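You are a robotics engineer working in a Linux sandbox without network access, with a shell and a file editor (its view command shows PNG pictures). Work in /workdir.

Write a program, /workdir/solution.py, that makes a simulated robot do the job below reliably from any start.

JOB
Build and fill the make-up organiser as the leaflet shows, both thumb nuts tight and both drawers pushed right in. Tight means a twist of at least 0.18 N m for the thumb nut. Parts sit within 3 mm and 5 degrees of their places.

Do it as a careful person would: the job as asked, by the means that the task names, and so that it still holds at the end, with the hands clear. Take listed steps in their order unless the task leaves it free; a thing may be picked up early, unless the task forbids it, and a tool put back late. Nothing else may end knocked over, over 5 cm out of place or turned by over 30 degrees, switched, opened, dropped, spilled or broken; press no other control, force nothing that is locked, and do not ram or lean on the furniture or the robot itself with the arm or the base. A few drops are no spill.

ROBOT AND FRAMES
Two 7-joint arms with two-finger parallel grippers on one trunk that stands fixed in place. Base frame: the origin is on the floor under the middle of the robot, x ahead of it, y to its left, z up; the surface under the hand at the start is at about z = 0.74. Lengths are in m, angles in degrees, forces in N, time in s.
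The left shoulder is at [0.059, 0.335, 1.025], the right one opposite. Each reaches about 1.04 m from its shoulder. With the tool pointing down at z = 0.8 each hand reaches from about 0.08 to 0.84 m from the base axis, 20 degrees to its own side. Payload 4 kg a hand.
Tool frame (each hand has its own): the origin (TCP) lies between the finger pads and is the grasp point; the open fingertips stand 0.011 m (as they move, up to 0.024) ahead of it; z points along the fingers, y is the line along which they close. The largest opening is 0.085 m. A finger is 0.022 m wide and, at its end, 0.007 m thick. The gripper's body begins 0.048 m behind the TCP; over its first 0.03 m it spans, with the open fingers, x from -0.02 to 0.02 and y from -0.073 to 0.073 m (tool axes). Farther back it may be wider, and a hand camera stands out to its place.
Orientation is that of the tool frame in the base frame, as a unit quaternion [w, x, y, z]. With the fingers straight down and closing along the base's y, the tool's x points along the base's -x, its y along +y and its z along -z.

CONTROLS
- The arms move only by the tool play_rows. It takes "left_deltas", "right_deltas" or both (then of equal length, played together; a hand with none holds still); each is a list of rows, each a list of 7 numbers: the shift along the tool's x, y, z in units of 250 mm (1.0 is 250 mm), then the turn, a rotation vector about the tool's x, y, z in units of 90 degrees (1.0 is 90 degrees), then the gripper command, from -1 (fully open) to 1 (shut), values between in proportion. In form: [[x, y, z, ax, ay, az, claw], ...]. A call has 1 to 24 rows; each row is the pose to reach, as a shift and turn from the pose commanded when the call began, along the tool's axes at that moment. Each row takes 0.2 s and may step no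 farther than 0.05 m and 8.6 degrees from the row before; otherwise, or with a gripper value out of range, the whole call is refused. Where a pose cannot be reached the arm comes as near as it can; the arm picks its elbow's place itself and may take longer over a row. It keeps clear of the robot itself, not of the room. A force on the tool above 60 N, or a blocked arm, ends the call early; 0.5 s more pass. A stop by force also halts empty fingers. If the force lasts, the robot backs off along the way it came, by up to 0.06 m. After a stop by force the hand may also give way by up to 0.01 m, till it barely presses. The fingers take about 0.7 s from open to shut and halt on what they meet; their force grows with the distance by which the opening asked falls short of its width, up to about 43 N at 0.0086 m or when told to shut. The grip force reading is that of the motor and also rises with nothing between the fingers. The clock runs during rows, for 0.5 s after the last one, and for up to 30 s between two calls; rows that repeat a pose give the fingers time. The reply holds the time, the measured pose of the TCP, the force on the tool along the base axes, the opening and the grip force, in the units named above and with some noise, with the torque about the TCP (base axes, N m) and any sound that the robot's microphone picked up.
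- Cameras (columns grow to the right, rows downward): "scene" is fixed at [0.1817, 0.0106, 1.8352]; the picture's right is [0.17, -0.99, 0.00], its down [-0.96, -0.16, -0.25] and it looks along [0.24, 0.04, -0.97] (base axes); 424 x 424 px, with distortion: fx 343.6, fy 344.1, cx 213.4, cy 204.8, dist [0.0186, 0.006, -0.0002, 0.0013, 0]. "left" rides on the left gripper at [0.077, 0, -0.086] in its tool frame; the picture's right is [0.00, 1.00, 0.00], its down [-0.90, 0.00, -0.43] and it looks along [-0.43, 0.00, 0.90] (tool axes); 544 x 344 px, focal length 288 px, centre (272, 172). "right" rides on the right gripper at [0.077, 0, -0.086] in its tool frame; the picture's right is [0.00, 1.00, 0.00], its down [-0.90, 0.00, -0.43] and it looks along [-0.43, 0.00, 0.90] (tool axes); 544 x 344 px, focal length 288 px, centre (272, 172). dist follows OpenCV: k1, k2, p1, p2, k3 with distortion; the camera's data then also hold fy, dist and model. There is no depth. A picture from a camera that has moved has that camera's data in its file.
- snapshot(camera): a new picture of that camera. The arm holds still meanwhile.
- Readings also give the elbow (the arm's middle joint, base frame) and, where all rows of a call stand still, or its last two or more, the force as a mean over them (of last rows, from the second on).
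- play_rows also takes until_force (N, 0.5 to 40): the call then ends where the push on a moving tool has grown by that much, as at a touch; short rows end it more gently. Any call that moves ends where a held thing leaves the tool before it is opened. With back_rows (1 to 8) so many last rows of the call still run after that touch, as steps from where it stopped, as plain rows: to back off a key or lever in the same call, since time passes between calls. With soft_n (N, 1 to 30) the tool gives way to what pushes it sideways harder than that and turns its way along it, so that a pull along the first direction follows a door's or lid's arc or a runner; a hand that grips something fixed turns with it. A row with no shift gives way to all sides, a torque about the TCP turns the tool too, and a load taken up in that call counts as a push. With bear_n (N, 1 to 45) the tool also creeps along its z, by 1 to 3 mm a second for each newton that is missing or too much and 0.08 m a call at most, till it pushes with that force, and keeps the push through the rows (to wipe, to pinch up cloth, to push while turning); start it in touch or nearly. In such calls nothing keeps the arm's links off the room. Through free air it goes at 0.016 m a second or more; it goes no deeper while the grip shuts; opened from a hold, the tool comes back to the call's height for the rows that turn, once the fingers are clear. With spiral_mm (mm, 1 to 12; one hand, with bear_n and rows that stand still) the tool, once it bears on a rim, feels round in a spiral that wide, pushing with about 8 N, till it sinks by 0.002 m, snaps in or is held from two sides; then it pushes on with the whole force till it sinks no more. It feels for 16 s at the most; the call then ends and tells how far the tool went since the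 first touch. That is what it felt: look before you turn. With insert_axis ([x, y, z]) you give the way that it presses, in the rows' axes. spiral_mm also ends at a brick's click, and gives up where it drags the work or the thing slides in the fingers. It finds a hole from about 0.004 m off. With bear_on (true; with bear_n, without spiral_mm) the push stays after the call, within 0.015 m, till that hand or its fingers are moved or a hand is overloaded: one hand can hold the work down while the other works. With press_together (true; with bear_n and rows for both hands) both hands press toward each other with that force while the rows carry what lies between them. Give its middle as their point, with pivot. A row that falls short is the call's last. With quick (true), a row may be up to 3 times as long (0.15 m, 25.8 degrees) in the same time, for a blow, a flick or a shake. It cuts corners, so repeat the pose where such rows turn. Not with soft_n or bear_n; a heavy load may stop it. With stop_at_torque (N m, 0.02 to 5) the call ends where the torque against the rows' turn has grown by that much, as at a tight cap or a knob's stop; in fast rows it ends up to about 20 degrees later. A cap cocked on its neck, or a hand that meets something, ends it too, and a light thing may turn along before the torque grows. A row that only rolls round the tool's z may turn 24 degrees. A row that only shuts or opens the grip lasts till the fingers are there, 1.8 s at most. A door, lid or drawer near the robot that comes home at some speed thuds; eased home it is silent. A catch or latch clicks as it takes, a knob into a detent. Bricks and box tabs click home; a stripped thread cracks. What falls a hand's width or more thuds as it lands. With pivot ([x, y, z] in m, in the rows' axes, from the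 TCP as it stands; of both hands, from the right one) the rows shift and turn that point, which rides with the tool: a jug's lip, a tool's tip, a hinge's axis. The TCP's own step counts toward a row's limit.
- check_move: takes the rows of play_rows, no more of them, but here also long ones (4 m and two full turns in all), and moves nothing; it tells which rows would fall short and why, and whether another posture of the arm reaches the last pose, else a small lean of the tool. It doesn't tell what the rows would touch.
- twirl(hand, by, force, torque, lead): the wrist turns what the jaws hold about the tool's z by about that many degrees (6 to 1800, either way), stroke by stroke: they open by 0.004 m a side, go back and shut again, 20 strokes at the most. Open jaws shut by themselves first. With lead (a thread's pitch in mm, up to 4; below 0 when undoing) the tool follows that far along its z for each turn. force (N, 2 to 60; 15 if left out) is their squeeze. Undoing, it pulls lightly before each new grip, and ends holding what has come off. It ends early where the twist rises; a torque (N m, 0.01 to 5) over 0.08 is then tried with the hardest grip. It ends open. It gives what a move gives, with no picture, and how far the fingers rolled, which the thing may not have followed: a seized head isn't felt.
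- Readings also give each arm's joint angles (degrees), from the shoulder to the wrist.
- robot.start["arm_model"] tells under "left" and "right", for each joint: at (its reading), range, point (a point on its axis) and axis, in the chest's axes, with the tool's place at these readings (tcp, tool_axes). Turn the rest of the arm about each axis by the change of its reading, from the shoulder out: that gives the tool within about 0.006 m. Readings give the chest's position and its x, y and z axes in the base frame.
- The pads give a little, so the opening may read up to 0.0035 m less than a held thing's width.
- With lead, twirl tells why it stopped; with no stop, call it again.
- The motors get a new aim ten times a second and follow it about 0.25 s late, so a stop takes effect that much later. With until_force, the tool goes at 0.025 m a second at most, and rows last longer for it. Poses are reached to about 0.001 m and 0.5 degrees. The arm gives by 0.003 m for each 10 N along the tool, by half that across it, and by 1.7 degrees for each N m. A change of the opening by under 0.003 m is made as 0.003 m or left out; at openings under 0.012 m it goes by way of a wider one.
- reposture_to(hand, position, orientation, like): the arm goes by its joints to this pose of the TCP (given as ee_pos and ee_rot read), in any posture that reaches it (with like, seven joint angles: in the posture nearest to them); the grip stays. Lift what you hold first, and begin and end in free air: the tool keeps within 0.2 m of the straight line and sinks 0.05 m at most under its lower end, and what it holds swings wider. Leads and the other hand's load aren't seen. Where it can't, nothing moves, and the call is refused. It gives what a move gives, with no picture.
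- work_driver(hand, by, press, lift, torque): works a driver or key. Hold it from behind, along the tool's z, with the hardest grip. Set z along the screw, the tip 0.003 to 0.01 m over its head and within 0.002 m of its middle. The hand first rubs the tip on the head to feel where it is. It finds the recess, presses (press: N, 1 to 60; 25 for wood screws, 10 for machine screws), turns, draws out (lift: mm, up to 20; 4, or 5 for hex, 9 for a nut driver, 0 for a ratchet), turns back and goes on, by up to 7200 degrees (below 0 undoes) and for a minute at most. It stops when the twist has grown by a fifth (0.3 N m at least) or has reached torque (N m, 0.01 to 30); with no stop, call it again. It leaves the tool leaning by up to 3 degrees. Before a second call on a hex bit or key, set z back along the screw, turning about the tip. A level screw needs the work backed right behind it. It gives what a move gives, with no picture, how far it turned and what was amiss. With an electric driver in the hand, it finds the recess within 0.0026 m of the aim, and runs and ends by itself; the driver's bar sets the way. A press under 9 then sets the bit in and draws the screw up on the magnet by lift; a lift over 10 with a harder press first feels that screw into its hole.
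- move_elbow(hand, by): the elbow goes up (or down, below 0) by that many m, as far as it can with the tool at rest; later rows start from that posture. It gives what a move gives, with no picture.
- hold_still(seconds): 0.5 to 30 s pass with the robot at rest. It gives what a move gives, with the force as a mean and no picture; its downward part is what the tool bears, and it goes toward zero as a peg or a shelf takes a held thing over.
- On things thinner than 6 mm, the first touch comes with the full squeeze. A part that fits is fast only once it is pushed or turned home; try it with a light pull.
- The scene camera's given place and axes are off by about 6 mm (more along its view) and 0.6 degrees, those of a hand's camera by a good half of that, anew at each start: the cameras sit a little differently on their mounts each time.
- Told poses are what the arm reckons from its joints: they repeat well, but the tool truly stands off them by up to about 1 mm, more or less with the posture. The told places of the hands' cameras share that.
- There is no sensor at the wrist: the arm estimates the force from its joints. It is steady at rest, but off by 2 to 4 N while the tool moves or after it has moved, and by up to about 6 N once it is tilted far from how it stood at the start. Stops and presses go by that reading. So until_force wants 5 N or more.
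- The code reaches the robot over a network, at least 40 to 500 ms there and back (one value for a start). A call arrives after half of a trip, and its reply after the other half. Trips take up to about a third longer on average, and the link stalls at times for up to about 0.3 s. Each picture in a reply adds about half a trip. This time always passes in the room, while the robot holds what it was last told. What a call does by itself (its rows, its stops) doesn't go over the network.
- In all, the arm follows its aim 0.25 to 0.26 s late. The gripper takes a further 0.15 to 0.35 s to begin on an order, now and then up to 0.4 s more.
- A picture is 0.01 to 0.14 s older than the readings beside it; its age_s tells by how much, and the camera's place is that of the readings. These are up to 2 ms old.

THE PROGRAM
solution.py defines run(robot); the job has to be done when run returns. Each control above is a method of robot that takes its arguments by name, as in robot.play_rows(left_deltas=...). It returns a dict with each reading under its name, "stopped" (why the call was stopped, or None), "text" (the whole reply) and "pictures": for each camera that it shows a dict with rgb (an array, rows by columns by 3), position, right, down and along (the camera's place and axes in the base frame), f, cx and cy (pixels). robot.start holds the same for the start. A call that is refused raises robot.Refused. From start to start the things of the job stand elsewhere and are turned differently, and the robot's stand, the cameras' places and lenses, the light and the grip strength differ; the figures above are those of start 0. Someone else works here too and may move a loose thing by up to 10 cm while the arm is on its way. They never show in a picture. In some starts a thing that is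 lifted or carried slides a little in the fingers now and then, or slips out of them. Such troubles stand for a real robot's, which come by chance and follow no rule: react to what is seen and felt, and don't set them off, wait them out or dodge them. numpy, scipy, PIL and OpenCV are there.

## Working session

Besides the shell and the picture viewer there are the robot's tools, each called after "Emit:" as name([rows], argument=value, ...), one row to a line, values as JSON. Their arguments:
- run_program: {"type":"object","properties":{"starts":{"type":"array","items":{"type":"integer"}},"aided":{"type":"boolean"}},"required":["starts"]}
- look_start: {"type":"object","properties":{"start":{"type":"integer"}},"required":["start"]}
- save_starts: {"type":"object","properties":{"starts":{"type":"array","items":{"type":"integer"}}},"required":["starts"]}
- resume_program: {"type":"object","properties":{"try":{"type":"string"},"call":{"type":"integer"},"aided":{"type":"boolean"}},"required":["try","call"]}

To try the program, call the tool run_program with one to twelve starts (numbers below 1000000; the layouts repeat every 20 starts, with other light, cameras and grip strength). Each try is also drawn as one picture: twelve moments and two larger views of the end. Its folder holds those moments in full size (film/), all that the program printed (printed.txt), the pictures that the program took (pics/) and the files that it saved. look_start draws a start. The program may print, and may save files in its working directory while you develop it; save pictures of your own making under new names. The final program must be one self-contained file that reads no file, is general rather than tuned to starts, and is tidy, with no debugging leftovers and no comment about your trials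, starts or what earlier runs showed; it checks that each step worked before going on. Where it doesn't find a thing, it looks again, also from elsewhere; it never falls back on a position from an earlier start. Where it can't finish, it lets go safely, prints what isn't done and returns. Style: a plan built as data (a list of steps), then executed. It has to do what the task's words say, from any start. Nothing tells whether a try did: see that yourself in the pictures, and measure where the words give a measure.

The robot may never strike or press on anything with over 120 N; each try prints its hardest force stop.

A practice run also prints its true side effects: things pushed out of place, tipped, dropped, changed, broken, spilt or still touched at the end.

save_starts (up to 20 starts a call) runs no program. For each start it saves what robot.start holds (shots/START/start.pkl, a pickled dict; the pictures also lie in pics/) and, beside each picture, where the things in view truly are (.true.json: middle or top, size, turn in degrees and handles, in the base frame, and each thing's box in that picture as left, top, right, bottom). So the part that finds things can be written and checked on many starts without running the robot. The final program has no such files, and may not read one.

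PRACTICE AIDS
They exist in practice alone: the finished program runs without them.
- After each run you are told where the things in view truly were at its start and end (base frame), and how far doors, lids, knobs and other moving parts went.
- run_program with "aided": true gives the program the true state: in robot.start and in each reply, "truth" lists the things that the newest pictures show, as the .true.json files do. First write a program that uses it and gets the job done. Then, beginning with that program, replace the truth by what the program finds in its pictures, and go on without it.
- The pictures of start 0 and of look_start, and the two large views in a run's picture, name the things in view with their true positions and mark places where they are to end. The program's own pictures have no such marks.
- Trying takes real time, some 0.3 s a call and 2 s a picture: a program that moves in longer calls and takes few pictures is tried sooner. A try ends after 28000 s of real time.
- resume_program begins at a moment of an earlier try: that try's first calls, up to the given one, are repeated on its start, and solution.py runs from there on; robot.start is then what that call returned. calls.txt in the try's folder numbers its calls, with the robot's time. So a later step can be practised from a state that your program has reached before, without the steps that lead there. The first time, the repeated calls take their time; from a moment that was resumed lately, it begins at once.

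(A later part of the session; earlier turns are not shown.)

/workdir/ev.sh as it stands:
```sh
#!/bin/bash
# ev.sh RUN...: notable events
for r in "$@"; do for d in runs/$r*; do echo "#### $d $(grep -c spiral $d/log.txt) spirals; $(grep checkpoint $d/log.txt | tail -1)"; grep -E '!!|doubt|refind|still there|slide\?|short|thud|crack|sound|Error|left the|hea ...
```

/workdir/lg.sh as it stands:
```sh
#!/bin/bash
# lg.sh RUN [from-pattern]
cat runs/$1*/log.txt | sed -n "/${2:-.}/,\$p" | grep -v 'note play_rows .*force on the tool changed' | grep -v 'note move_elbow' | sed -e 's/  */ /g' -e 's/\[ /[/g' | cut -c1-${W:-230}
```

Emit:
run_program(starts=[45,59,22,23,24,26,28,29,30,31,32,35])

```text
start 45: the program ran to its end; ended at 1848 s after 703 calls; force stops 0; side effects: none; picture: runs/023_start45/film.png
truly, at the start (base frame, m): organiser base middle [0.649, 0.168, 0.777], turned -68.0 degrees; stepped wall panel middle [0.622, 0.585, 0.789], turned -87.0 degrees; stepped wall panel middle [0.624, 0.543, 0.789], turned -87.0 degrees; stepped wall panel middle [0.626, 0.501, 0.789], turned -87.0 degrees; stepped wall panel middle [0.629, 0.459, 0.789], turned -87.0 degrees; slotted divider middle [0.659, -0.059, 0.785], turned 176.0 degrees; mirror panel middle [0.656, -0.103, 0.837], turned 176.0 degrees; deck board middle [0.45, 0.185, 0.753], turned -95.0 degrees; small drawer middle [0.504, 0.459, 0.759], turned -87.0 degrees; brush cup middle [0.721, -0.321, 0.789], turned 37.0 degrees; small drawer middle [0.473, 0.571, 0.759], turned -92.0 degrees; brush cup middle [0.817, -0.223, 0.789], turned 118.0 degrees; lipstick middle [0.428, -0.182, 0.781], turned -90.0 degrees; lipstick middle [0.669, -0.187, 0.781], turned -104.0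 degrees; lipstick middle [0.521, -0.201, 0.781], turned -64.0 degrees; thumb nut middle [0.587, -0.193, 0.746], turned 49.0 degrees
truly, at the end (base frame, m): organiser base middle [0.649, 0.168, 0.777], turned -68.0 degrees; stepped wall panel middle [0.603, 0.289, 0.79], turned -69.0 degrees; stepped wall panel middle [0.634, 0.209, 0.79], turned -69.0 degrees; stepped wall panel middle [0.666, 0.129, 0.79], turned -68.0 degrees; stepped wall panel middle [0.697, 0.049, 0.79], turned -68.0 degrees; slotted divider middle [0.657, 0.172, 0.794], turned 111.0 degrees; mirror panel middle [0.697, 0.188, 0.845], turned -69.0 degrees; deck board middle [0.62, 0.157, 0.799], turned -69.0 degrees; brush cup middle [0.558, -0.32, 0.779], turned -91.0 degrees; small drawer middle [0.589, 0.237, 0.775], turned -69.0 degrees; brush cup middle [0.646, 0.26, 0.805], turned 112.0 degrees; lipstick middle [0.428, -0.182, 0.781], turned -90.0 degrees; lipstick middle [0.669, -0.187, 0.781], turned -104.0 degrees; lipstick middle [0.521, -0.201, 0.781], turned -64.0 degrees; thumb nut middle [0.676, 0.016, 0.808], turned 54.0 degrees; thumb nut middle [0.564, 0.298, 0.808], turned -168.0 degrees
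cup 2 Trouble('there is no way to bring a cup to its place')

start 59: the program ran to its end; ended at 1607 s after 701 calls; force stops 0; side effects: none; picture: runs/023_start59/film.png
truly, at the start (base frame, m): organiser base middle [0.614, 0.147, 0.777], turned -102.0 degrees; stepped wall panel middle [0.616, 0.503, 0.789], turned -69.0 degrees; stepped wall panel middle [0.631, 0.464, 0.789], turned -69.0 degrees; stepped wall panel middle [0.646, 0.425, 0.789], turned -69.0 degrees; stepped wall panel middle [0.661, 0.386, 0.789], turned -69.0 degrees; slotted divider middle [0.539, -0.109, 0.785], turned 177.0 degrees; mirror panel middle [0.537, -0.153, 0.837], turned 177.0 degrees; deck board middle [0.417, 0.101, 0.753], turned -94.0 degrees; small drawer middle [0.415, 0.358, 0.759], turned -9.0 degrees; brush cup middle [0.688, -0.263, 0.789], turned -118.0 degrees; small drawer middle [0.504, 0.503, 0.759], turned -88.0 degrees; brush cup middle [0.654, -0.361, 0.789], turned -139.0 degrees; lipstick middle [0.56, -0.274, 0.781], turned -66.0 degrees; lipstick middle [0.435, -0.218, 0.781], turned -61.0 degrees; lipstick middle [0.385, -0.215, 0.781], turned -104.0 degrees; thumb nut middle [0.362, -0.157, 0.746], turned 110.0 degrees
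truly, at the end (base frame, m): organiser base middle [0.613, 0.147, 0.777], turned -102.0 degrees; stepped wall panel middle [0.641, 0.273, 0.79], turned -102.0 degrees; stepped wall panel middle [0.623, 0.189, 0.79], turned -102.0 degrees; stepped wall panel middle [0.606, 0.104, 0.79], turned -101.0 degrees; stepped wall panel middle [0.589, 0.02, 0.79], turned -102.0 degrees; slotted divider middle [0.622, 0.145, 0.794], turned -102.0 degrees; mirror panel middle [0.665, 0.136, 0.845], turned -102.0 degrees; deck board middle [0.583, 0.153, 0.799], turned -102.0 degrees; small drawer middle [0.566, 0.068, 0.775], turned -102.0 degrees; small drawer middle [0.601, 0.237, 0.775], turned -102.0 degrees; brush cup middle [0.626, 0.056, 0.805], turned -102.0 degrees; lipstick middle [0.588, 0.179, 0.789], turned -12.0 degrees; lipstick middle [0.583, 0.153, 0.789], turned -11.0 degrees; lipstick middle [0.577, 0.127, 0.789], turned -102.0 degrees; thumb nut middle [0.614, 0.302, 0.808], turned 139.0 degrees; thumb nut middle [0.552, 0.004, 0.808], turned -67.0 degrees

start 22: the program ran to its end; ended at 1455 s after 665 calls; force stops 0; side effects: none; picture: runs/023_start22/film.png
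truly, at the start (base frame, m): organiser base middle [0.532, 0.052, 0.777], turned -90.0 degrees; stepped wall panel middle [0.631, 0.476, 0.789], turned -81.0 degrees; stepped wall panel middle [0.637, 0.435, 0.789], turned -81.0 degrees; stepped wall panel middle [0.644, 0.393, 0.789], turned -81.0 degrees; stepped wall panel middle [0.65, 0.352, 0.789], turned -81.0 degrees; slotted divider middle [0.5, -0.153, 0.785], turned -180.0 degrees; mirror panel middle [0.5, -0.197, 0.837], turned -180.0 degrees; deck board middle [0.335, 0.126, 0.753], turned -89.0 degrees; small drawer middle [0.496, 0.343, 0.759], turned -49.0 degrees; brush cup middle [0.702, -0.27, 0.789], turned -32.0 degrees; small drawer middle [0.357, 0.433, 0.759], turned 150.0 degrees; brush cup middle [0.514, -0.288, 0.789], turned -27.0 degrees; lipstick middle [0.367, -0.343, 0.781], turned -64.0 degrees; lipstick middle [0.41, -0.241, 0.781], turned -86.0 degrees; lipstick middle [0.489, -0.359, 0.781], turned -86.0 degrees; thumb nut middle [0.343, -0.238, 0.746], turned -25.0 degrees
truly, at the end (base frame, m): organiser base middle [0.531, 0.052, 0.777], turned -90.0 degrees; stepped wall panel middle [0.534, 0.181, 0.79], turned -90.0 degrees; stepped wall panel middle [0.533, 0.095, 0.79], turned -90.0 degrees; stepped wall panel middle [0.533, 0.009, 0.79], turned -90.0 degrees; stepped wall panel middle [0.532, -0.077, 0.79], turned -90.0 degrees; slotted divider middle [0.54, 0.052, 0.794], turned 90.0 degrees; mirror panel middle [0.584, 0.052, 0.845], turned -90.0 degrees; deck board middle [0.501, 0.052, 0.799], turned -90.0 degrees; small drawer middle [0.502, 0.138, 0.775], turned -90.0 degrees; brush cup middle [0.561, -0.034, 0.805], turned -90.0 degrees; small drawer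 middle [0.501, -0.034, 0.775], turned -90.0 degrees; brush cup middle [0.563, 0.137, 0.805], turned -90.0 degrees; lipstick middle [0.501, 0.079, 0.789], turned 0.0 degrees; lipstick middle [0.501, 0.052, 0.789], turned -90.0 degrees; lipstick middle [0.501, 0.025, 0.789], turned 0.0 degrees; thumb nut middle [0.501, 0.204, 0.808], turned 6.0 degrees

start 23: the program ran to its end; ended at 1769 s after 716 calls; force stops 0; side effects: none; picture: runs/023_start23/film.png
truly, at the start (base frame, m): organiser base middle [0.594, -0.019, 0.777], turned -104.0 degrees; stepped wall panel middle [0.591, 0.342, 0.789], turned -72.0 degrees; stepped wall panel middle [0.604, 0.302, 0.789], turned -72.0 degrees; stepped wall panel middle [0.617, 0.262, 0.789], turned -72.0 degrees; stepped wall panel middle [0.63, 0.222, 0.789], turned -72.0 degrees; slotted divider middle [0.57, -0.256, 0.785], turned -180.0 degrees; mirror panel middle [0.57, -0.3, 0.837], turned -180.0 degrees; deck board middle [0.381, -0.064, 0.753], turned -92.0 degrees; small drawer middle [0.462, 0.319, 0.759], turned -110.0 degrees; brush cup middle [0.402, -0.458, 0.789], turned -68.0 degrees; small drawer middle [0.575, 0.494, 0.759], turned -147.0 degrees; brush cup middle [0.616, -0.385, 0.789], turned -137.0 degrees; lipstick middle [0.421, -0.363, 0.781], turned -58.0 degrees; lipstick middle [0.538, -0.394, 0.781], turned -70.0 degrees; lipstick middle [0.489, -0.362, 0.781], turned -96.0 degrees; thumb nut middle [0.367, -0.324, 0.746], turned -106.0 degrees
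truly, at the end (base frame, m): organiser base middle [0.594, -0.019, 0.777], turned -104.0 degrees; stepped wall panel middle [0.627, 0.105, 0.79], turned -104.0 degrees; stepped wall panel middle [0.606, 0.022, 0.79], turned -104.0 degrees; stepped wall panel middle [0.585, -0.061, 0.79], turned -104.0 degrees; stepped wall panel middle [0.563, -0.145, 0.79], turned -104.0 degrees; slotted divider middle [0.602, -0.021, 0.794], turned 76.0 degrees; mirror panel middle [0.645, -0.032, 0.845], turned -104.0 degrees; deck board middle [0.564, -0.012, 0.799], turned -104.0 degrees; small drawer middle [0.543, -0.095, 0.775], turned -104.0 degrees; brush cup middle [0.602, -0.11, 0.805], turned -104.0 degrees; small drawer middle [0.586, 0.071, 0.775], turned -104.0 degrees; brush cup middle [0.645, 0.057, 0.805], turned -104.0 degrees; lipstick middle [0.571, 0.014, 0.789], turned -14.0 degrees; lipstick middle [0.564, -0.012, 0.789], turned -14.0 degrees; lipstick middle [0.558, -0.038, 0.789], turned -104.0 degrees; thumb nut middle [0.527, -0.159, 0.808], turned -109.0 degrees

start 24: the program ran to its end; ended at 1506 s after 658 calls; force stops 0; side effects: none; picture: runs/023_start24/film.png
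truly, at the start (base frame, m): organiser base middle [0.469, 0.204, 0.777], turned -83.0 degrees; stepped wall panel middle [0.561, 0.555, 0.789], turned -77.0 degrees; stepped wall panel middle [0.571, 0.514, 0.789], turned -77.0 degrees; stepped wall panel middle [0.58, 0.473, 0.789], turned -77.0 degrees; stepped wall panel middle [0.59, 0.433, 0.789], turned -77.0 degrees; slotted divider middle [0.436, -0.046, 0.785], turned -175.0 degrees; mirror panel middle [0.439, -0.09, 0.837], turned -175.0 degrees; deck board middle [0.298, 0.187, 0.753], turned -88.0 degrees; small drawer middle [0.319, 0.444, 0.759], turned -85.0 degrees; brush cup middle [0.454, -0.241, 0.789], turned -32.0 degrees; small drawer middle [0.337, 0.66, 0.759], turned 44.0 degrees; brush cup middle [0.576, -0.218, 0.789], turned -165.0 degrees; lipstick middle [0.231, -0.169, 0.781], turned -114.0 degrees; lipstick middle [0.376, -0.182, 0.781], turned -93.0 degrees; lipstick middle [0.329, -0.232, 0.781], turned -52.0 degrees; thumb nut middle [0.43, -0.149, 0.746], turned 4.0 degrees
truly, at the end (base frame, m): organiser base middle [0.469, 0.204, 0.777], turned -83.0 degrees; stepped wall panel middle [0.455, 0.332, 0.79], turned -83.0 degrees; stepped wall panel middle [0.465, 0.247, 0.79], turned -83.0 degrees; stepped wall panel middle [0.475, 0.161, 0.79], turned -83.0 degrees; stepped wall panel middle [0.486, 0.076, 0.79], turned -83.0 degrees; slotted divider middle [0.477, 0.205, 0.793], turned -83.0 degrees; mirror panel middle [0.521, 0.21, 0.845], turned -83.0 degrees; deck board middle [0.438, 0.2, 0.799], turned -83.0 degrees; small drawer middle [0.448, 0.115, 0.775], turned -83.0 degrees; brush cup middle [0.489, 0.293, 0.805], turned -83.0 degrees; small drawer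 middle [0.428, 0.286, 0.775], turned -83.0 degrees; brush cup middle [0.508, 0.124, 0.805], turned -83.0 degrees; lipstick middle [0.435, 0.227, 0.789], turned -83.0 degrees; lipstick middle [0.438, 0.2, 0.789], turned -83.0 degrees; lipstick middle [0.441, 0.173, 0.789], turned 7.0 degrees; thumb nut middle [0.42, 0.351, 0.808], turned 46.0 degrees

start 26: the program ran to its end; ended at 1691 s after 748 calls; force stops 0; side effects: none; picture: runs/023_start26/film.png
truly, at the start (base frame, m): organiser base middle [0.686, 0.127, 0.777], turned -82.0 degrees; stepped wall panel middle [0.652, 0.489, 0.789], turned -99.0 degrees; stepped wall panel middle [0.646, 0.447, 0.789], turned -99.0 degrees; stepped wall panel middle [0.639, 0.406, 0.789], turned -99.0 degrees; stepped wall panel middle [0.632, 0.365, 0.789], turned -99.0 degrees; slotted divider middle [0.644, -0.104, 0.785], turned 173.0 degrees; mirror panel middle [0.639, -0.147, 0.837], turned 173.0 degrees; deck board middle [0.516, 0.115, 0.753], turned -97.0 degrees; small drawer middle [0.51, 0.447, 0.759], turned -15.0 degrees; brush cup middle [0.505, -0.418, 0.789], turned -24.0 degrees; small drawer middle [0.59, 0.606, 0.759], turned -150.0 degrees; brush cup middle [0.771, -0.318, 0.789], turned -121.0 degrees; lipstick middle [0.513, -0.288, 0.781], turned -70.0 degrees; lipstick middle [0.591, -0.213, 0.781], turned -104.0 degrees; lipstick middle [0.613, -0.296, 0.781], turned -68.0 degrees; thumb nut middle [0.662, -0.23, 0.746], turned 114.0 degrees
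truly, at the end (base frame, m): organiser base middle [0.686, 0.127, 0.777], turned -82.0 degrees; stepped wall panel middle [0.669, 0.255, 0.79], turned -82.0 degrees; stepped wall panel middle [0.681, 0.17, 0.79], turned -82.0 degrees; stepped wall panel middle [0.693, 0.085, 0.79], turned -82.0 degrees; stepped wall panel middle [0.705, 0.0, 0.79], turned -82.0 degrees; slotted divider middle [0.694, 0.129, 0.794], turned 98.0 degrees; mirror panel middle [0.737, 0.135, 0.845], turned -82.0 degrees; deck board middle [0.655, 0.123, 0.799], turned -82.0 degrees; small drawer middle [0.667, 0.038, 0.775], turned -82.0 degrees; brush cup middle [0.703, 0.217, 0.805], turned -82.0 degrees; small drawer middle [0.643, 0.208, 0.775], turned -82.0 degrees; brush cup middle [0.727, 0.047, 0.805], turned -83.0 degrees; lipstick middle [0.651, 0.15, 0.789], turned 8.0 degrees; lipstick middle [0.655, 0.123, 0.789], turned -82.0 degrees; lipstick middle [0.659, 0.097, 0.789], turned -82.0 degrees; thumb nut middle [0.676, -0.028, 0.808], turned 116.0 degrees

start 28: the program ran to its end; ended at 1134 s after 520 calls; force stops 0; side effects: none; picture: runs/023_start28/film.png
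truly, at the start (base frame, m): organiser base middle [0.597, 0.068, 0.777], turned -103.0 degrees; stepped wall panel middle [0.614, 0.44, 0.789], turned -102.0 degrees; stepped wall panel middle [0.605, 0.399, 0.789], turned -102.0 degrees; stepped wall panel middle [0.596, 0.358, 0.789], turned -102.0 degrees; stepped wall panel middle [0.587, 0.317, 0.789], turned -102.0 degrees; slotted divider middle [0.558, -0.189, 0.785], turned 179.0 degrees; mirror panel middle [0.557, -0.233, 0.837], turned 179.0 degrees; deck board middle [0.432, 0.019, 0.753], turned -91.0 degrees; small drawer middle [0.422, 0.268, 0.759], turned -125.0 degrees; brush cup middle [0.575, -0.341, 0.789], turned -66.0 degrees; small drawer middle [0.452, 0.448, 0.759], turned -159.0 degrees; brush cup middle [0.416, -0.341, 0.789], turned 177.0 degrees; lipstick middle [0.453, -0.414, 0.781], turned -87.0 degrees; lipstick middle [0.514, -0.286, 0.781], turned -100.0 degrees; lipstick middle [0.496, -0.328, 0.781], turned -101.0 degrees; thumb nut middle [0.435, -0.288, 0.746], turned 8.0 degrees
truly, at the end (base frame, m): organiser base middle [0.597, 0.068, 0.777], turned -103.0 degrees; stepped wall panel middle [0.628, 0.193, 0.79], turned -103.0 degrees; stepped wall panel middle [0.608, 0.109, 0.79], turned -103.0 degrees; stepped wall panel middle [0.589, 0.025, 0.79], turned -103.0 degrees; stepped wall panel middle [0.569, -0.058, 0.79], turned -103.0 degrees; slotted divider middle [0.605, 0.066, 0.793], turned 77.0 degrees; mirror panel middle [0.648, 0.055, 0.845], turned -103.0 degrees; deck board middle [0.568, 0.075, 0.799], turned -103.0 degrees; small drawer middle [0.422, 0.268, 0.759], turned -125.0 degrees; brush cup middle [0.575, -0.341, 0.789], turned -66.0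 degrees; small drawer middle [0.452, 0.448, 0.759], turned -159.0 degrees; brush cup middle [0.416, -0.341, 0.789], turned 177.0 degrees; lipstick middle [0.453, -0.414, 0.781], turned -87.0 degrees; lipstick middle [0.514, -0.286, 0.781], turned -100.0 degrees; lipstick middle [0.496, -0.328, 0.781], turned -101.0 degrees; thumb nut middle [0.435, -0.288, 0.746], turned 8.0 degrees
thumb nut 1 Trouble("the nut isn't where it was")

start 29: the program ran to its end; ended at 1604 s after 641 calls; force stops 0; side effects: none; picture: runs/023_start29/film.png
truly, at the start (base frame, m): organiser base middle [0.514, 0.072, 0.777], turned -99.0 degrees; stepped wall panel middle [0.556, 0.425, 0.789], turned -83.0 degrees; stepped wall panel middle [0.562, 0.383, 0.789], turned -83.0 degrees; stepped wall panel middle [0.567, 0.342, 0.789], turned -83.0 degrees; stepped wall panel middle [0.573, 0.3, 0.789], turned -83.0 degrees; slotted divider middle [0.524, -0.152, 0.785], turned -179.0 degrees; mirror panel middle [0.525, -0.196, 0.837], turned -179.0 degrees; deck board middle [0.349, 0.09, 0.753], turned -87.0 degrees; small drawer middle [0.428, 0.401, 0.759], turned 113.0 degrees; brush cup middle [0.456, -0.468, 0.789], turned 26.0 degrees; small drawer middle [0.535, 0.518, 0.759], turned 78.0 degrees; brush cup middle [0.687, -0.276, 0.789], turned -29.0 degrees; lipstick middle [0.536, -0.373, 0.781], turned -95.0 degrees; lipstick middle [0.446, -0.254, 0.781], turned -100.0 degrees; lipstick middle [0.482, -0.31, 0.781], turned -85.0 degrees; thumb nut middle [0.313, -0.18, 0.746], turned 58.0 degrees
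truly, at the end (base frame, m): organiser base middle [0.514, 0.072, 0.777], turned -99.0 degrees; stepped wall panel middle [0.535, 0.2, 0.79], turned -99.0 degrees; stepped wall panel middle [0.522, 0.115, 0.79], turned -99.0 degrees; stepped wall panel middle [0.509, 0.029, 0.79], turned -99.0 degrees; stepped wall panel middle [0.496, -0.056, 0.79], turned -98.0 degrees; slotted divider middle [0.523, 0.071, 0.794], turned 81.0 degrees; mirror panel middle [0.566, 0.064, 0.845], turned -99.0 degrees; deck board middle [0.483, 0.077, 0.799], turned -99.0 degrees; small drawer middle [0.471, -0.009, 0.775], turned -99.0 degrees; brush cup middle [0.558, 0.153, 0.805], turned 82.0 degrees; small drawer middle [0.497, 0.162, 0.775], turned -99.0 degrees; brush cup middle [0.532, -0.017, 0.805], turned 82.0 degrees; lipstick middle [0.488, 0.103, 0.789], turned -9.0 degrees; lipstick middle [0.484, 0.076, 0.789], turned -99.0 degrees; lipstick middle [0.48, 0.051, 0.789], turned -9.0 degrees; thumb nut middle [0.506, 0.227, 0.808], turned 90.0 degrees

start 30: the program ran to its end; ended at 1521 s after 708 calls; force stops 0; side effects: none; picture: runs/023_start30/film.png
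truly, at the start (base frame, m): organiser base middle [0.574, 0.107, 0.777], turned -93.0 degrees; stepped wall panel middle [0.621, 0.508, 0.789], turned -90.0 degrees; stepped wall panel middle [0.621, 0.466, 0.789], turned -90.0 degrees; stepped wall panel middle [0.621, 0.424, 0.789], turned -90.0 degrees; stepped wall panel middle [0.621, 0.382, 0.789], turned -90.0 degrees; slotted divider middle [0.545, -0.114, 0.785], turned -180.0 degrees; mirror panel middle [0.545, -0.158, 0.837], turned -180.0 degrees; deck board middle [0.397, 0.192, 0.753], turned -91.0 degrees; small drawer middle [0.496, 0.389, 0.759], turned -109.0 degrees; brush cup middle [0.423, -0.332, 0.789], turned 178.0 degrees; small drawer middle [0.61, 0.617, 0.759], turned -54.0 degrees; brush cup middle [0.566, -0.238, 0.789], turned 51.0 degrees; lipstick middle [0.509, -0.337, 0.781], turned -111.0 degrees; lipstick middle [0.369, -0.154, 0.781], turned -56.0 degrees; lipstick middle [0.572, -0.307, 0.781], turned -94.0 degrees; thumb nut middle [0.419, -0.229, 0.746], turned -75.0 degrees
truly, at the end (base frame, m): organiser base middle [0.574, 0.107, 0.777], turned -93.0 degrees; stepped wall panel middle [0.582, 0.235, 0.79], turned -93.0 degrees; stepped wall panel middle [0.578, 0.149, 0.79], turned -93.0 degrees; stepped wall panel middle [0.573, 0.063, 0.79], turned -93.0 degrees; stepped wall panel middle [0.569, -0.023, 0.79], turned -93.0 degrees; slotted divider middle [0.583, 0.106, 0.794], turned -93.0 degrees; mirror panel middle [0.627, 0.104, 0.845], turned -93.0 degrees; deck board middle [0.543, 0.108, 0.799], turned -93.0 degrees; small drawer middle [0.539, 0.022, 0.775], turned -93.0 degrees; brush cup middle [0.6, 0.017, 0.805], turned -93.0 degrees; small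 drawer middle [0.548, 0.194, 0.775], turned -93.0 degrees; brush cup middle [0.61, 0.191, 0.805], turned 87.0 degrees; lipstick middle [0.545, 0.135, 0.789], turned -93.0 degrees; lipstick middle [0.543, 0.108, 0.789], turned -3.0 degrees; lipstick middle [0.542, 0.081, 0.789], turned -93.0 degrees; thumb nut middle [0.535, -0.044, 0.808], turned -90.0 degrees

start 31: the program ran to its end; ended at 1487 s after 658 calls; force stops 0; side effects: none; picture: runs/023_start31/film.png
truly, at the start (base frame, m): organiser base middle [0.474, 0.161, 0.777], turned -95.0 degrees; stepped wall panel middle [0.497, 0.524, 0.789], turned -92.0 degrees; stepped wall panel middle [0.495, 0.482, 0.789], turned -92.0 degrees; stepped wall panel middle [0.494, 0.44, 0.789], turned -92.0 degrees; stepped wall panel middle [0.492, 0.398, 0.789], turned -92.0 degrees; slotted divider middle [0.473, -0.075, 0.785], turned -177.0 degrees; mirror panel middle [0.476, -0.119, 0.837], turned -177.0 degrees; deck board middle [0.297, 0.175, 0.753], turned -90.0 degrees; small drawer middle [0.336, 0.439, 0.759], turned 179.0 degrees; brush cup middle [0.637, -0.299, 0.789], turned 127.0 degrees; small drawer middle [0.515, 0.65, 0.759], turned 158.0 degrees; brush cup middle [0.73, -0.174, 0.789], turned 164.0 degrees; lipstick middle [0.349, -0.268, 0.781], turned -72.0 degrees; lipstick middle [0.377, -0.183, 0.781], turned -85.0 degrees; lipstick middle [0.423, -0.305, 0.781], turned -77.0 degrees; thumb nut middle [0.275, -0.045, 0.746], turned 130.0 degrees
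truly, at the end (base frame, m): organiser base middle [0.474, 0.161, 0.777], turned -95.0 degrees; stepped wall panel middle [0.487, 0.289, 0.79], turned -95.0 degrees; stepped wall panel middle [0.479, 0.203, 0.79], turned -95.0 degrees; stepped wall panel middle [0.471, 0.118, 0.79], turned -95.0 degrees; stepped wall panel middle [0.463, 0.032, 0.79], turned -95.0 degrees; slotted divider middle [0.482, 0.16, 0.793], turned -95.0 degrees; mirror panel middle [0.526, 0.156, 0.845], turned -95.0 degrees; deck board middle [0.443, 0.163, 0.799], turned -95.0 degrees; small drawer middle [0.435, 0.078, 0.775], turned -95.0 degrees; brush cup middle [0.511, 0.244, 0.805], turned 85.0 degrees; small drawer middle [0.451, 0.25, 0.775], turned -95.0 degrees; brush cup middle [0.496, 0.072, 0.805], turned -95.0 degrees; lipstick middle [0.446, 0.191, 0.789], turned -5.0 degrees; lipstick middle [0.443, 0.163, 0.789], turned -6.0 degrees; lipstick middle [0.441, 0.136, 0.789], turned -5.0 degrees; thumb nut middle [0.457, 0.315, 0.808], turned 159.0 degrees

start 32: the program ran to its end; ended at 622 s after 366 calls; force stops 0; side effects: none; picture: runs/023_start32/film.png
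truly, at the start (base frame, m): organiser base middle [0.596, 0.194, 0.777], turned -89.0 degrees; stepped wall panel middle [0.633, 0.535, 0.789], turned -84.0 degrees; stepped wall panel middle [0.637, 0.493, 0.789], turned -84.0 degrees; stepped wall panel middle [0.641, 0.451, 0.789], turned -84.0 degrees; stepped wall panel middle [0.645, 0.409, 0.789], turned -84.0 degrees; slotted divider middle [0.578, -0.072, 0.785], turned 175.0 degrees; mirror panel middle [0.574, -0.115, 0.837], turned 175.0 degrees; deck board middle [0.339, 0.132, 0.753], turned -95.0 degrees; small drawer middle [0.413, 0.376, 0.759], turned 123.0 degrees; brush cup middle [0.457, 0.075, 0.789], turned -45.0 degrees; small drawer middle [0.6, 0.634, 0.759], turned -176.0 degrees; brush cup middle [0.552, -0.228, 0.789], turned -130.0 degrees; lipstick middle [0.403, -0.175, 0.781], turned -71.0 degrees; lipstick middle [0.449, -0.168, 0.781], turned -88.0 degrees; lipstick middle [0.437, -0.237, 0.781], turned -87.0 degrees; thumb nut middle [0.35, -0.172, 0.746], turned -14.0 degrees
truly, at the end (base frame, m): organiser base middle [0.596, 0.194, 0.777], turned -89.0 degrees; stepped wall panel middle [0.595, 0.323, 0.79], turned -88.0 degrees; stepped wall panel middle [0.597, 0.237, 0.79], turned -88.0 degrees; stepped wall panel middle [0.598, 0.151, 0.79], turned -89.0 degrees; stepped wall panel middle [0.6, 0.065, 0.79], turned -89.0 degrees; slotted divider middle [0.592, -0.003, 0.751], turned -179.0 degrees; mirror panel middle [0.649, 0.196, 0.845], turned -89.0 degrees; deck board middle [0.339, 0.132, 0.753], turned -95.0 degrees; small drawer middle [0.413, 0.376, 0.759], turned 123.0 degrees; brush cup middle [0.457, 0.075, 0.789], turned -45.0 degrees; small drawer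 middle [0.6, 0.634, 0.759], turned -176.0 degrees; brush cup middle [0.552, -0.228, 0.789], turned -130.0 degrees; lipstick middle [0.403, -0.175, 0.781], turned -71.0 degrees; lipstick middle [0.449, -0.168, 0.781], turned -88.0 degrees; lipstick middle [0.437, -0.237, 0.781], turned -87.0 degrees; thumb nut middle [0.35, -0.172, 0.746], turned -14.0 degrees
divider Trouble('there is no way to bring a divider to its place')

start 35: the program ran to its end; ended at 1614 s after 769 calls; force stops 0; side effects: none; picture: runs/023_start35/film.png
truly, at the start (base frame, m): organiser base middle [0.668, -0.037, 0.777], turned 85.0 degrees; stepped wall panel middle [0.7, 0.335, 0.789], turned -65.0 degrees; stepped wall panel middle [0.718, 0.297, 0.789], turned -65.0 degrees; stepped wall panel middle [0.736, 0.258, 0.789], turned -65.0 degrees; stepped wall panel middle [0.754, 0.22, 0.789], turned -65.0 degrees; slotted divider middle [0.602, -0.258, 0.785], turned -180.0 degrees; mirror panel middle [0.602, -0.302, 0.837], turned -180.0 degrees; deck board middle [0.451, -0.035, 0.753], turned -83.0 degrees; small drawer middle [0.531, 0.284, 0.759], turned -103.0 degrees; brush cup middle [0.561, -0.514, 0.789], turned 20.0 degrees; small drawer middle [0.474, 0.433, 0.759], turned -76.0 degrees; brush cup middle [0.837, -0.502, 0.789], turned 110.0 degrees; lipstick middle [0.433, -0.39, 0.781], turned -53.0 degrees; lipstick middle [0.503, -0.369, 0.781], turned -83.0 degrees; lipstick middle [0.465, -0.337, 0.781], turned -66.0 degrees; thumb nut middle [0.591, -0.386, 0.746], turned -24.0 degrees
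truly, at the end (base frame, m): organiser base middle [0.668, -0.037, 0.777], turned 85.0 degrees; stepped wall panel middle [0.664, -0.08, 0.79], turned 86.0 degrees; stepped wall panel middle [0.671, 0.006, 0.79], turned 85.0 degrees; stepped wall panel middle [0.658, -0.166, 0.79], turned 86.0 degrees; stepped wall panel middle [0.677, 0.092, 0.79], turned 85.0 degrees; slotted divider middle [0.661, -0.037, 0.793], turned 86.0 degrees; mirror panel middle [0.617, -0.033, 0.845], turned 86.0 degrees; deck board middle [0.7, -0.039, 0.799], turned -94.0 degrees; small drawer middle [0.706, 0.046, 0.775], turned 86.0 degrees; brush cup middle [0.633, -0.121, 0.805], turned 86.0 degrees; brush cup middle [0.644, 0.051, 0.805], turned 86.0 degrees; lipstick middle [0.697, -0.066, 0.789], turned -5.0 degrees; lipstick middle [0.699, -0.039, 0.789], turned -94.0 degrees; lipstick middle [0.701, -0.012, 0.789], turned -94.0 degrees; thumb nut middle [0.711, 0.112, 0.808], turned 14.0 degrees; thumb nut middle [0.687, -0.191, 0.808], turned 50.0 degrees
```

```bash
cd /workdir && ./ev.sh 023 | cut -c1-260 | head -120
```

```text
#### runs/023_start22 1 spirals; 662| == checkpoint end clock 1444.7 real 1044
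367| note twirl left the twist at the wrist rose to the torque asked for ['fingers rolled: 11.0', 'strokes: 2', 'stopped: the twist at the wrist rose to the torque asked 
404| short right [-1.61 -0.64 4.01 -0.15 -0.21 0.45] [25.7, 39.5, -3.0, 93.6, 2.6, 47.1, -45.3]
543| slide? 0.48 0.85 [0.29 0.68 4.27 0.66 -0.75 -0.02]
#### runs/023_start23 0 spirals; 713| == checkpoint end clock 1756.6 real 1168
95| slide? 0.86 0.87 [-0.05 -0.01 0.08 0.01 0.03 0.01]
207| slide? 0.61 0.95 [-6.11 0.08 -0.45 0.03 10.26 0.26]
217| slide? 0.32 0.82 [7.55 0.14 -1.88 -0.02 -10.4 -0.2 ]
280| !! trouble the deck has left the fingers
281| doubt deck cherry
282| note play_rows left stopped in row 1 (left hand): the held thing left the tool; the commanded pose is now the measured one ['stopped in row 1 (left hand): the held t
295| refind deck [378.59 -64.34 749.71 -0.35 0.4 -93.16] moved [1.26 -1.5 -31.04 -0.4 -0.05 -0.76]
586| note play_rows right stopped in row 4 (right hand): the held thing left the tool; the commanded pose is now the measured one ['stopped in row 4 (right hand): the hel
586| !! trouble the right arm was stopped: stopped in row 4 (right hand): the held thing left the tool; the commanded pose is now the measured one
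587| doubt cup purple
600| refind cup [403.67 -461.66 741.42 0.31 -0.25 -67.61] moved [5.81 0.93 -97.26 0.39 -0.63 0.47]
#### runs/023_start24 1 spirals; 656| == checkpoint end clock 1496.4 real 1016
343| note twirl left the twist at the wrist rose to the torque asked for ['fingers rolled: 11.0', 'strokes: 2', 'stopped: the twist at the wrist rose to the torque asked 
392| note twirl left the twist at the wrist rose to the torque asked for ['fingers rolled: 21.0', 'strokes: 2', 'stopped: the twist at the wrist rose to the torque asked 
417| slide? 0.65 0.86 [2.55 0.06 -0.29 0.15 0.13 -0.1 ]
458| slide? 0.6 0.84 [-0.1 -0.7 3.59 -0.08 0.66 -0.1 ]
464| slide? 0.69 0.79 [-0.28 0.24 -0.67 -0.24 -0.65 0.02]
468| slide? 0.76 0.88 [-0.01 -0.57 1.72 0.23 0.37 -0.19]
480| slide? 0.75 0.83 [-0.17 0.07 0.25 -0.03 0.17 0.02]
628| short right [-1.22 -1.43 -4.51 -0.3 0.15 0.28] [-48.0, 0.0, 4.6, 99.9, -22.1, 65.2, 59.1]
#### runs/023_start26 0 spirals; 746| == checkpoint end clock 1680.2 real 1154
398| note twirl left the twist at the wrist rose to the torque asked for ['fingers rolled: 12.0', 'strokes: 2', 'stopped: the twist at the wrist rose to the torque asked 
465| slide? 0.62 0.8 [-0.16 0.08 1. 0.11 0.24 -0.31]
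678| note play_rows right stopped in row 16 (right hand): the held thing left the tool; the commanded pose is now the measured one ['heard: thud', 'stopped in row 16 (rig
678| !! trouble the right arm was stopped: stopped in row 16 (right hand): the held thing left the tool; the commanded pose is now the measured one
679| doubt lipstick black
693| refind lipstick [609.48 -223.15 748.62 9.97 98.6 142.54] moved [50.76 -8.23 -141.77 46.36 -62.81 -87.67]
#### runs/023_start28 0 spirals; 518| == checkpoint trouble clock 1124.2 real 691
320| doubt nut gold
320| !! trouble the nut isn't where it was
333| refind nut [433.68 -289.67 740.29 0. 0. -164.1 ] moved [1.01 0.03 0.28 -0. 0. -0. ]
338| doubt nut gold
338| !! trouble the nut isn't where it was
351| refind nut [433.67 -289.96 740.43 0. 0. -164.1 ] moved [0.08 0.29 0.14 -0. 0. 0. ]
356| doubt nut gold
356| !! trouble the nut isn't where it was
369| refind nut [433.72 -290.1 740.51 0.01 0. -164.1 ] moved [-0.01 0.15 0.09 -0. 0. 0. ]
374| doubt nut gold
374| !! trouble the nut isn't where it was
387| refind nut [433.77 -289.93 740.62 0.01 0. -164.1 ] moved [-0.09 -0.16 0.1 0. 0. -0. ]
392| doubt nut gold
392| !! trouble the nut isn't where it was
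#### runs/023_start29 0 spirals; 638| == checkpoint end clock 1590.8 real 1084
342| note twirl left the twist at the wrist rose to the torque asked for ['fingers rolled: 21.0', 'strokes: 2', 'stopped: the twist at the wrist rose to the torque asked 
392| note twirl left the twist at the wrist rose to the torque asked for ['fingers rolled: 11.0', 'strokes: 2', 'stopped: the twist at the wrist rose to the torque asked 
421| slide? 0.7 0.85 [-0.79 0.29 1.57 0.22 1.2 -0.23]
466| slide? 0.73 0.89 [-1.95 -0.02 2.73 0.44 -1.13 -0.16]
#### runs/023_start30 4 spirals; 705| == checkpoint end clock 1511.1 real 1080
159| short left [-2.31 -0.77 5.37 0.22 -0.23 0. ] [35.6, 48.3, 18.6, 67.4, -14.6, 66.3, -14.1]
308| short left [1.5 -4.13 3.64 0.07 0.14 -0.58] [-4.8, 38.2, 4.4, 93.6, -27.3, 55.2, -61.8]
358| note twirl left the twist at the wrist rose to the torque asked for ['fingers rolled: 21.0', 'strokes: 2', 'stopped: the twist at the wrist rose to the torque asked 
423| slide? 0.57 0.75 [1.58 0.66 -1.73 -0.1 -3.14 -0.14]
442| slide? 0.69 0.78 [-0.6 0.1 1.14 -0.1 0.11 0.02]
529| slide? 0.72 0.81 [1.68 -1.33 1.69 -0.19 -1.01 0.25]
592| note play_rows right stopped in row 10 (right hand): the held thing left the tool; the commanded pose is now the measured one ['heard: thud', 'stopped in row 10 (rig
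592| !! trouble the right arm was stopped: stopped in row 10 (right hand): the held thing left the tool; the commanded pose is now the measured one
593| doubt lipstick red
605| refind lipstick [523.03 -278.28 748.7 48.73 94.43 94.43] moved [15.28 51.35 -127.6 82.66 -45.66 -46.68]
#### runs/023_start31 2 spirals; 655| == checkpoint end clock 1476.2 real 1056
115| short right [3.92 0.02 -1.06 -0.28 -0.32 -0.3 ] [-6.7, -0.1, 45.5, 99.9, -21.4, 65.5, 58.9]
346| note twirl left the twist at the wrist rose to the torque asked for ['fingers rolled: 11.0', 'strokes: 2', 'stopped: the twist at the wrist rose to the torque asked 
394| note twirl left the twist at the wrist rose to the torque asked for ['fingers rolled: 1.0', 'strokes: 2', 'stopped: the twist at the wrist rose to the torque asked f
419| slide? 0.74 0.88 [-0.79 -0.59 2.09 -0.11 1.57 0.2 ]
#### runs/023_start32 0 spirals; 364| == checkpoint trouble clock 611.5 real 559
247| note play_rows left stopped in row 13 (left hand): the held thing left the tool; the commanded pose is now the measured one ['heard: thud', 'stopped in row 13 (left 
247| !! trouble the left arm was stopped: stopped in row 13 (left hand): the held thing left the tool; the commanded pose is now the measured one
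248| doubt divider pink
260| refind divider [591.76 -38.43 743.31 1.28 -109.59 -141.56] moved [20.41 34.52 -277.68 74.23 -12.23 -18.05]
260| doubt divider pink
260| !! trouble there is no way to bring a divider to its place
271| refind divider [591.93 -38.23 743.28 1.18 -109.6 -141.54] moved [-0.18 -0.08 0.18 0.02 -0.05 0.05]
271| doubt divider pink
271| !! trouble there is no way to bring a divider to its place
281| refind divider [592.17 -38.71 743.3 1.15 -109.63 -141.53] moved [-0.23 0.14 -0.46 0.01 -0.02 0.01]
281| doubt divider pink
281| !! trouble there is no way to bring a divider to its place
292| refind divider [591.9 -38.33 743.48 1.12 -109.62 -141.51] moved [0.26 0.08 0.41 0.01 -0. 0.03]
292| doubt divider pink
#### runs/023_start35 3 spirals; 767| == checkpoint end clock 1604.5 real 1179
246| slide? 0.76 0.75 [-0.01 -0.01 0.03 -0.01 0. -0.01]
344| doubt nut gold
345| !! trouble the nut isn't where it was
357| refind nut [536.86 -425.01 740. 0. 0. 112.93] moved [66.74 -3.66 0.01 -0. -0. -106.26]
391| short right [1.82 -0.81 5.02 0.09 0.29 -0.87] [0.3, 60.5, -31.5, 55.5, 28.6, 70.5, 118.3]
475| note twirl left the twist at the wrist rose to the torque asked for ['fingers rolled: 58.0', 'strokes: 2', 'stopped: the twist at the wrist rose to the torque asked 
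711| short right [-2.43 -0.26 6.4 -0.03 -0.69 -0.91] [22.9, 63.4, 2.9, 31.0, -3.1, 86.2, -25.6]
#### runs/023_start45 3 spirals; 702| == checkpoint trouble clock 1840.4 real 1132
271| slide? 0.64 0.92 [-2.25 0.13 -0.62 0.01 2.23 -0.15]
382| note twirl left the twist at the wrist rose to the torque asked for ['fingers rolled: 53.0', 'strokes: 2', 'stopped: the twist at the wrist rose to the torque asked 
543| note play_rows right stopped in row 5 (right hand): the held thing left the tool; the commanded pose is now the measured one ['stopped in row 5 (right hand): the hel
543| !! trouble the right arm was stopped: stopped in row 5 (right hand): the held thing left the tool; the commanded pose is now the measured one
544| doubt cup purple
556| refind cup [510.01 -324.99 779. -5.23 89.89 5.23] moved [-174.34 91.02 -82.33 23.11 87.98 -22.95]
578| slide? 0.73 0.82 [-0.13 -0.01 -0.15 -0.03 -0.16 0.01]
585| doubt cup purple
585| !! trouble there is no way to bring a cup to its place
597| refind cup [510.24 -325.73 779.08 -5.35 89.87 5.33] moved [-0.07 -0.76 0.14 -0.14 -0.01 -0.01]
597| doubt cup purple
597| !! trouble there is no way to bring a cup to its place
608| refind cup [510.49 -325.8 779.2 -5.49 89.83 5.46] moved [-0.13 -0.1 0.24 -0.17 -0.03 -0.01]
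608| doubt cup purple
#### runs/023_start59 1 spirals; 699| == checkpoint end clock 1596.6 real 1083
112| slide? 0.75 0.94 [-3.89 0.29 0.13 -0.59 6.4 0.37]
122| slide? 0.92 0.94 [0.25 -0.02 0.03 0.02 -0.23 -0.07]
349| note twirl left the twist at the wrist rose to the torque asked for ['fingers rolled: 12.0', 'strokes: 2', 'stopped: the twist at the wrist rose to the torque asked 
362| doubt nut gold
363| !! trouble the nut isn't where it was
376| refind nut [402.25 -454.14 740. 0. 0. -80.22] moved [54.98 0.71 -0.01 -0. 0. 29.22]
407| short right [-1.17 -0.02 4.93 0.1 -0.58 0.46] [25.4, 52.1, -17.2, 68.4, 14.7, 62.2, -39.8]
492| slide? 0.69 0.79 [-0.17 -0.06 0.61 -0.04 -0.01 -0.1 ]
534| slide? 0.67 0.77 [0.86 -0.2 -1.61 -0.06 0.37 -0.08]
689| slide? 0.77 0.89 [2.22 -0.18 -0.47 -0.08 -1.44 -0.02]
```

```bash
cd /workdir && ./lg.sh 023_start28 | grep -v 'head pan' | sed -n '/checkpoint thumb nut 1/,$p' | head -30; cat vw.py | head -30
```

```text
313| == checkpoint thumb nut 1 clock 599.5 real 521
320| refit nut 0.4 [0.48 -0.17 0. 0. 0. 0. ]
320| doubt nut gold
320| !! trouble the nut isn't where it was
320| == checkpoint trouble clock 621.0 real 531
333| below 0.97 [1.01 0.03 0.28 -0. 0. -0. ]
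333| refind nut [433.68 -289.67 740.29 0. 0. -164.1 ] moved [1.01 0.03 0.28 -0. 0. -0. ]
338| refit nut 0.33 [-0.25 -0.32 0. 0. 0. -0. ]
338| doubt nut gold
338| !! trouble the nut isn't where it was
338| == checkpoint trouble clock 665.3 real 546
351| below 0.95 [0.08 0.29 0.14 -0. 0. 0. ]
351| refind nut [433.67 -289.96 740.43 0. 0. -164.1 ] moved [0.08 0.29 0.14 -0. 0. 0. ]
356| refit nut 0.07 [-1.68 -0.09 -0.01 -0. 0. 0. ]
356| doubt nut gold
356| !! trouble the nut isn't where it was
356| == checkpoint trouble clock 711.0 real 561
369| below 0.92 [-0.01 0.15 0.09 -0. 0. 0. ]
369| refind nut [433.72 -290.1 740.51 0.01 0. -164.1 ] moved [-0.01 0.15 0.09 -0. 0. 0. ]
374| refit nut 0.0 [0. 0. 0. 0. -0. -0.]
374| doubt nut gold
374| !! trouble the nut isn't where it was
374| == checkpoint trouble clock 758.1 real 576
387| below 0.94 [-0.09 -0.16 0.1 0. 0. -0. ]
387| refind nut [433.77 -289.93 740.62 0.01 0. -164.1 ] moved [-0.09 -0.16 0.1 0. 0. -0. ]
392| refit nut 0.0 [-0. 0. 0. 0. 0. -0.]
392| doubt nut gold
392| !! trouble the nut isn't where it was
392| == checkpoint trouble clock 802.6 real 590
405| below 0.96 [-0.14 0.26 -0.04 0. 0. 0. ]
"""vw.py RUN call[:kind[:zoom[:pad]]]...  overlay of the model (as it was at the NEXT look, or that look with suffix b) on pictures"""
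from devlib import *
S=load(sys.argv[1]); ims=[]
def world(s):
    th=[Thing(k,p,c) for k,c,p,h in s['things']]
    for t,(k,c,p,h) in zip(th,s['things']): t.holder=th[h] if isinstance(h,int) else h
    return th
for a in sys.argv[2:]:
    f=a.split(':'); before=f[0].endswith('b'); c=int(f[0].rstrip('b')); i=min(range(len(S)),key=lambda i:abs(S[i]['call']-c)); s=S[i]
    nxt=next((x for x in S[i:] if x['call']>s['call']+1),s); th=world(s if before else nxt); v=views2([s],s['mounts'])[0]
    kind=f[1] if len(f)>1 else ''; z=int(f[2]) if len(f)>2 else 1; pad=int(f[3]) if len(f)>3 else 30
    sel=[t for t in th if t.kind==kind]
    if sel:
        sel=[min(sel,key=lambda t:min(np.linalg.norm(t.placed(v.tools)[:3,3]-v.tools[h][:3,3]) for h in HANDS))]
        px=v.project(apply(sel[0].placed(v.tools),sel[0].shape.surface(.01))); lo=np.maximum(px.min(0)-pad,0).astype(int)*z; hi=np.maximum(px.max(0)+pad,5).astype(int)*z
    im=draw(v,[t for t in th if len(t.shape.points) and (t in sel or t.kind=='base' or t.holder is th[0] or not kind)] if kind!='raw' else [],th,z=z,crop=False)[::-1,::-1]
    if sel: im=im[lo[1]:hi[1],lo[0]:hi[0]]
    ims.append(im)
sheet_out(ims,W=max(1100,min(1660,sum(i.shape[1]+4 for i in ims))))
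```

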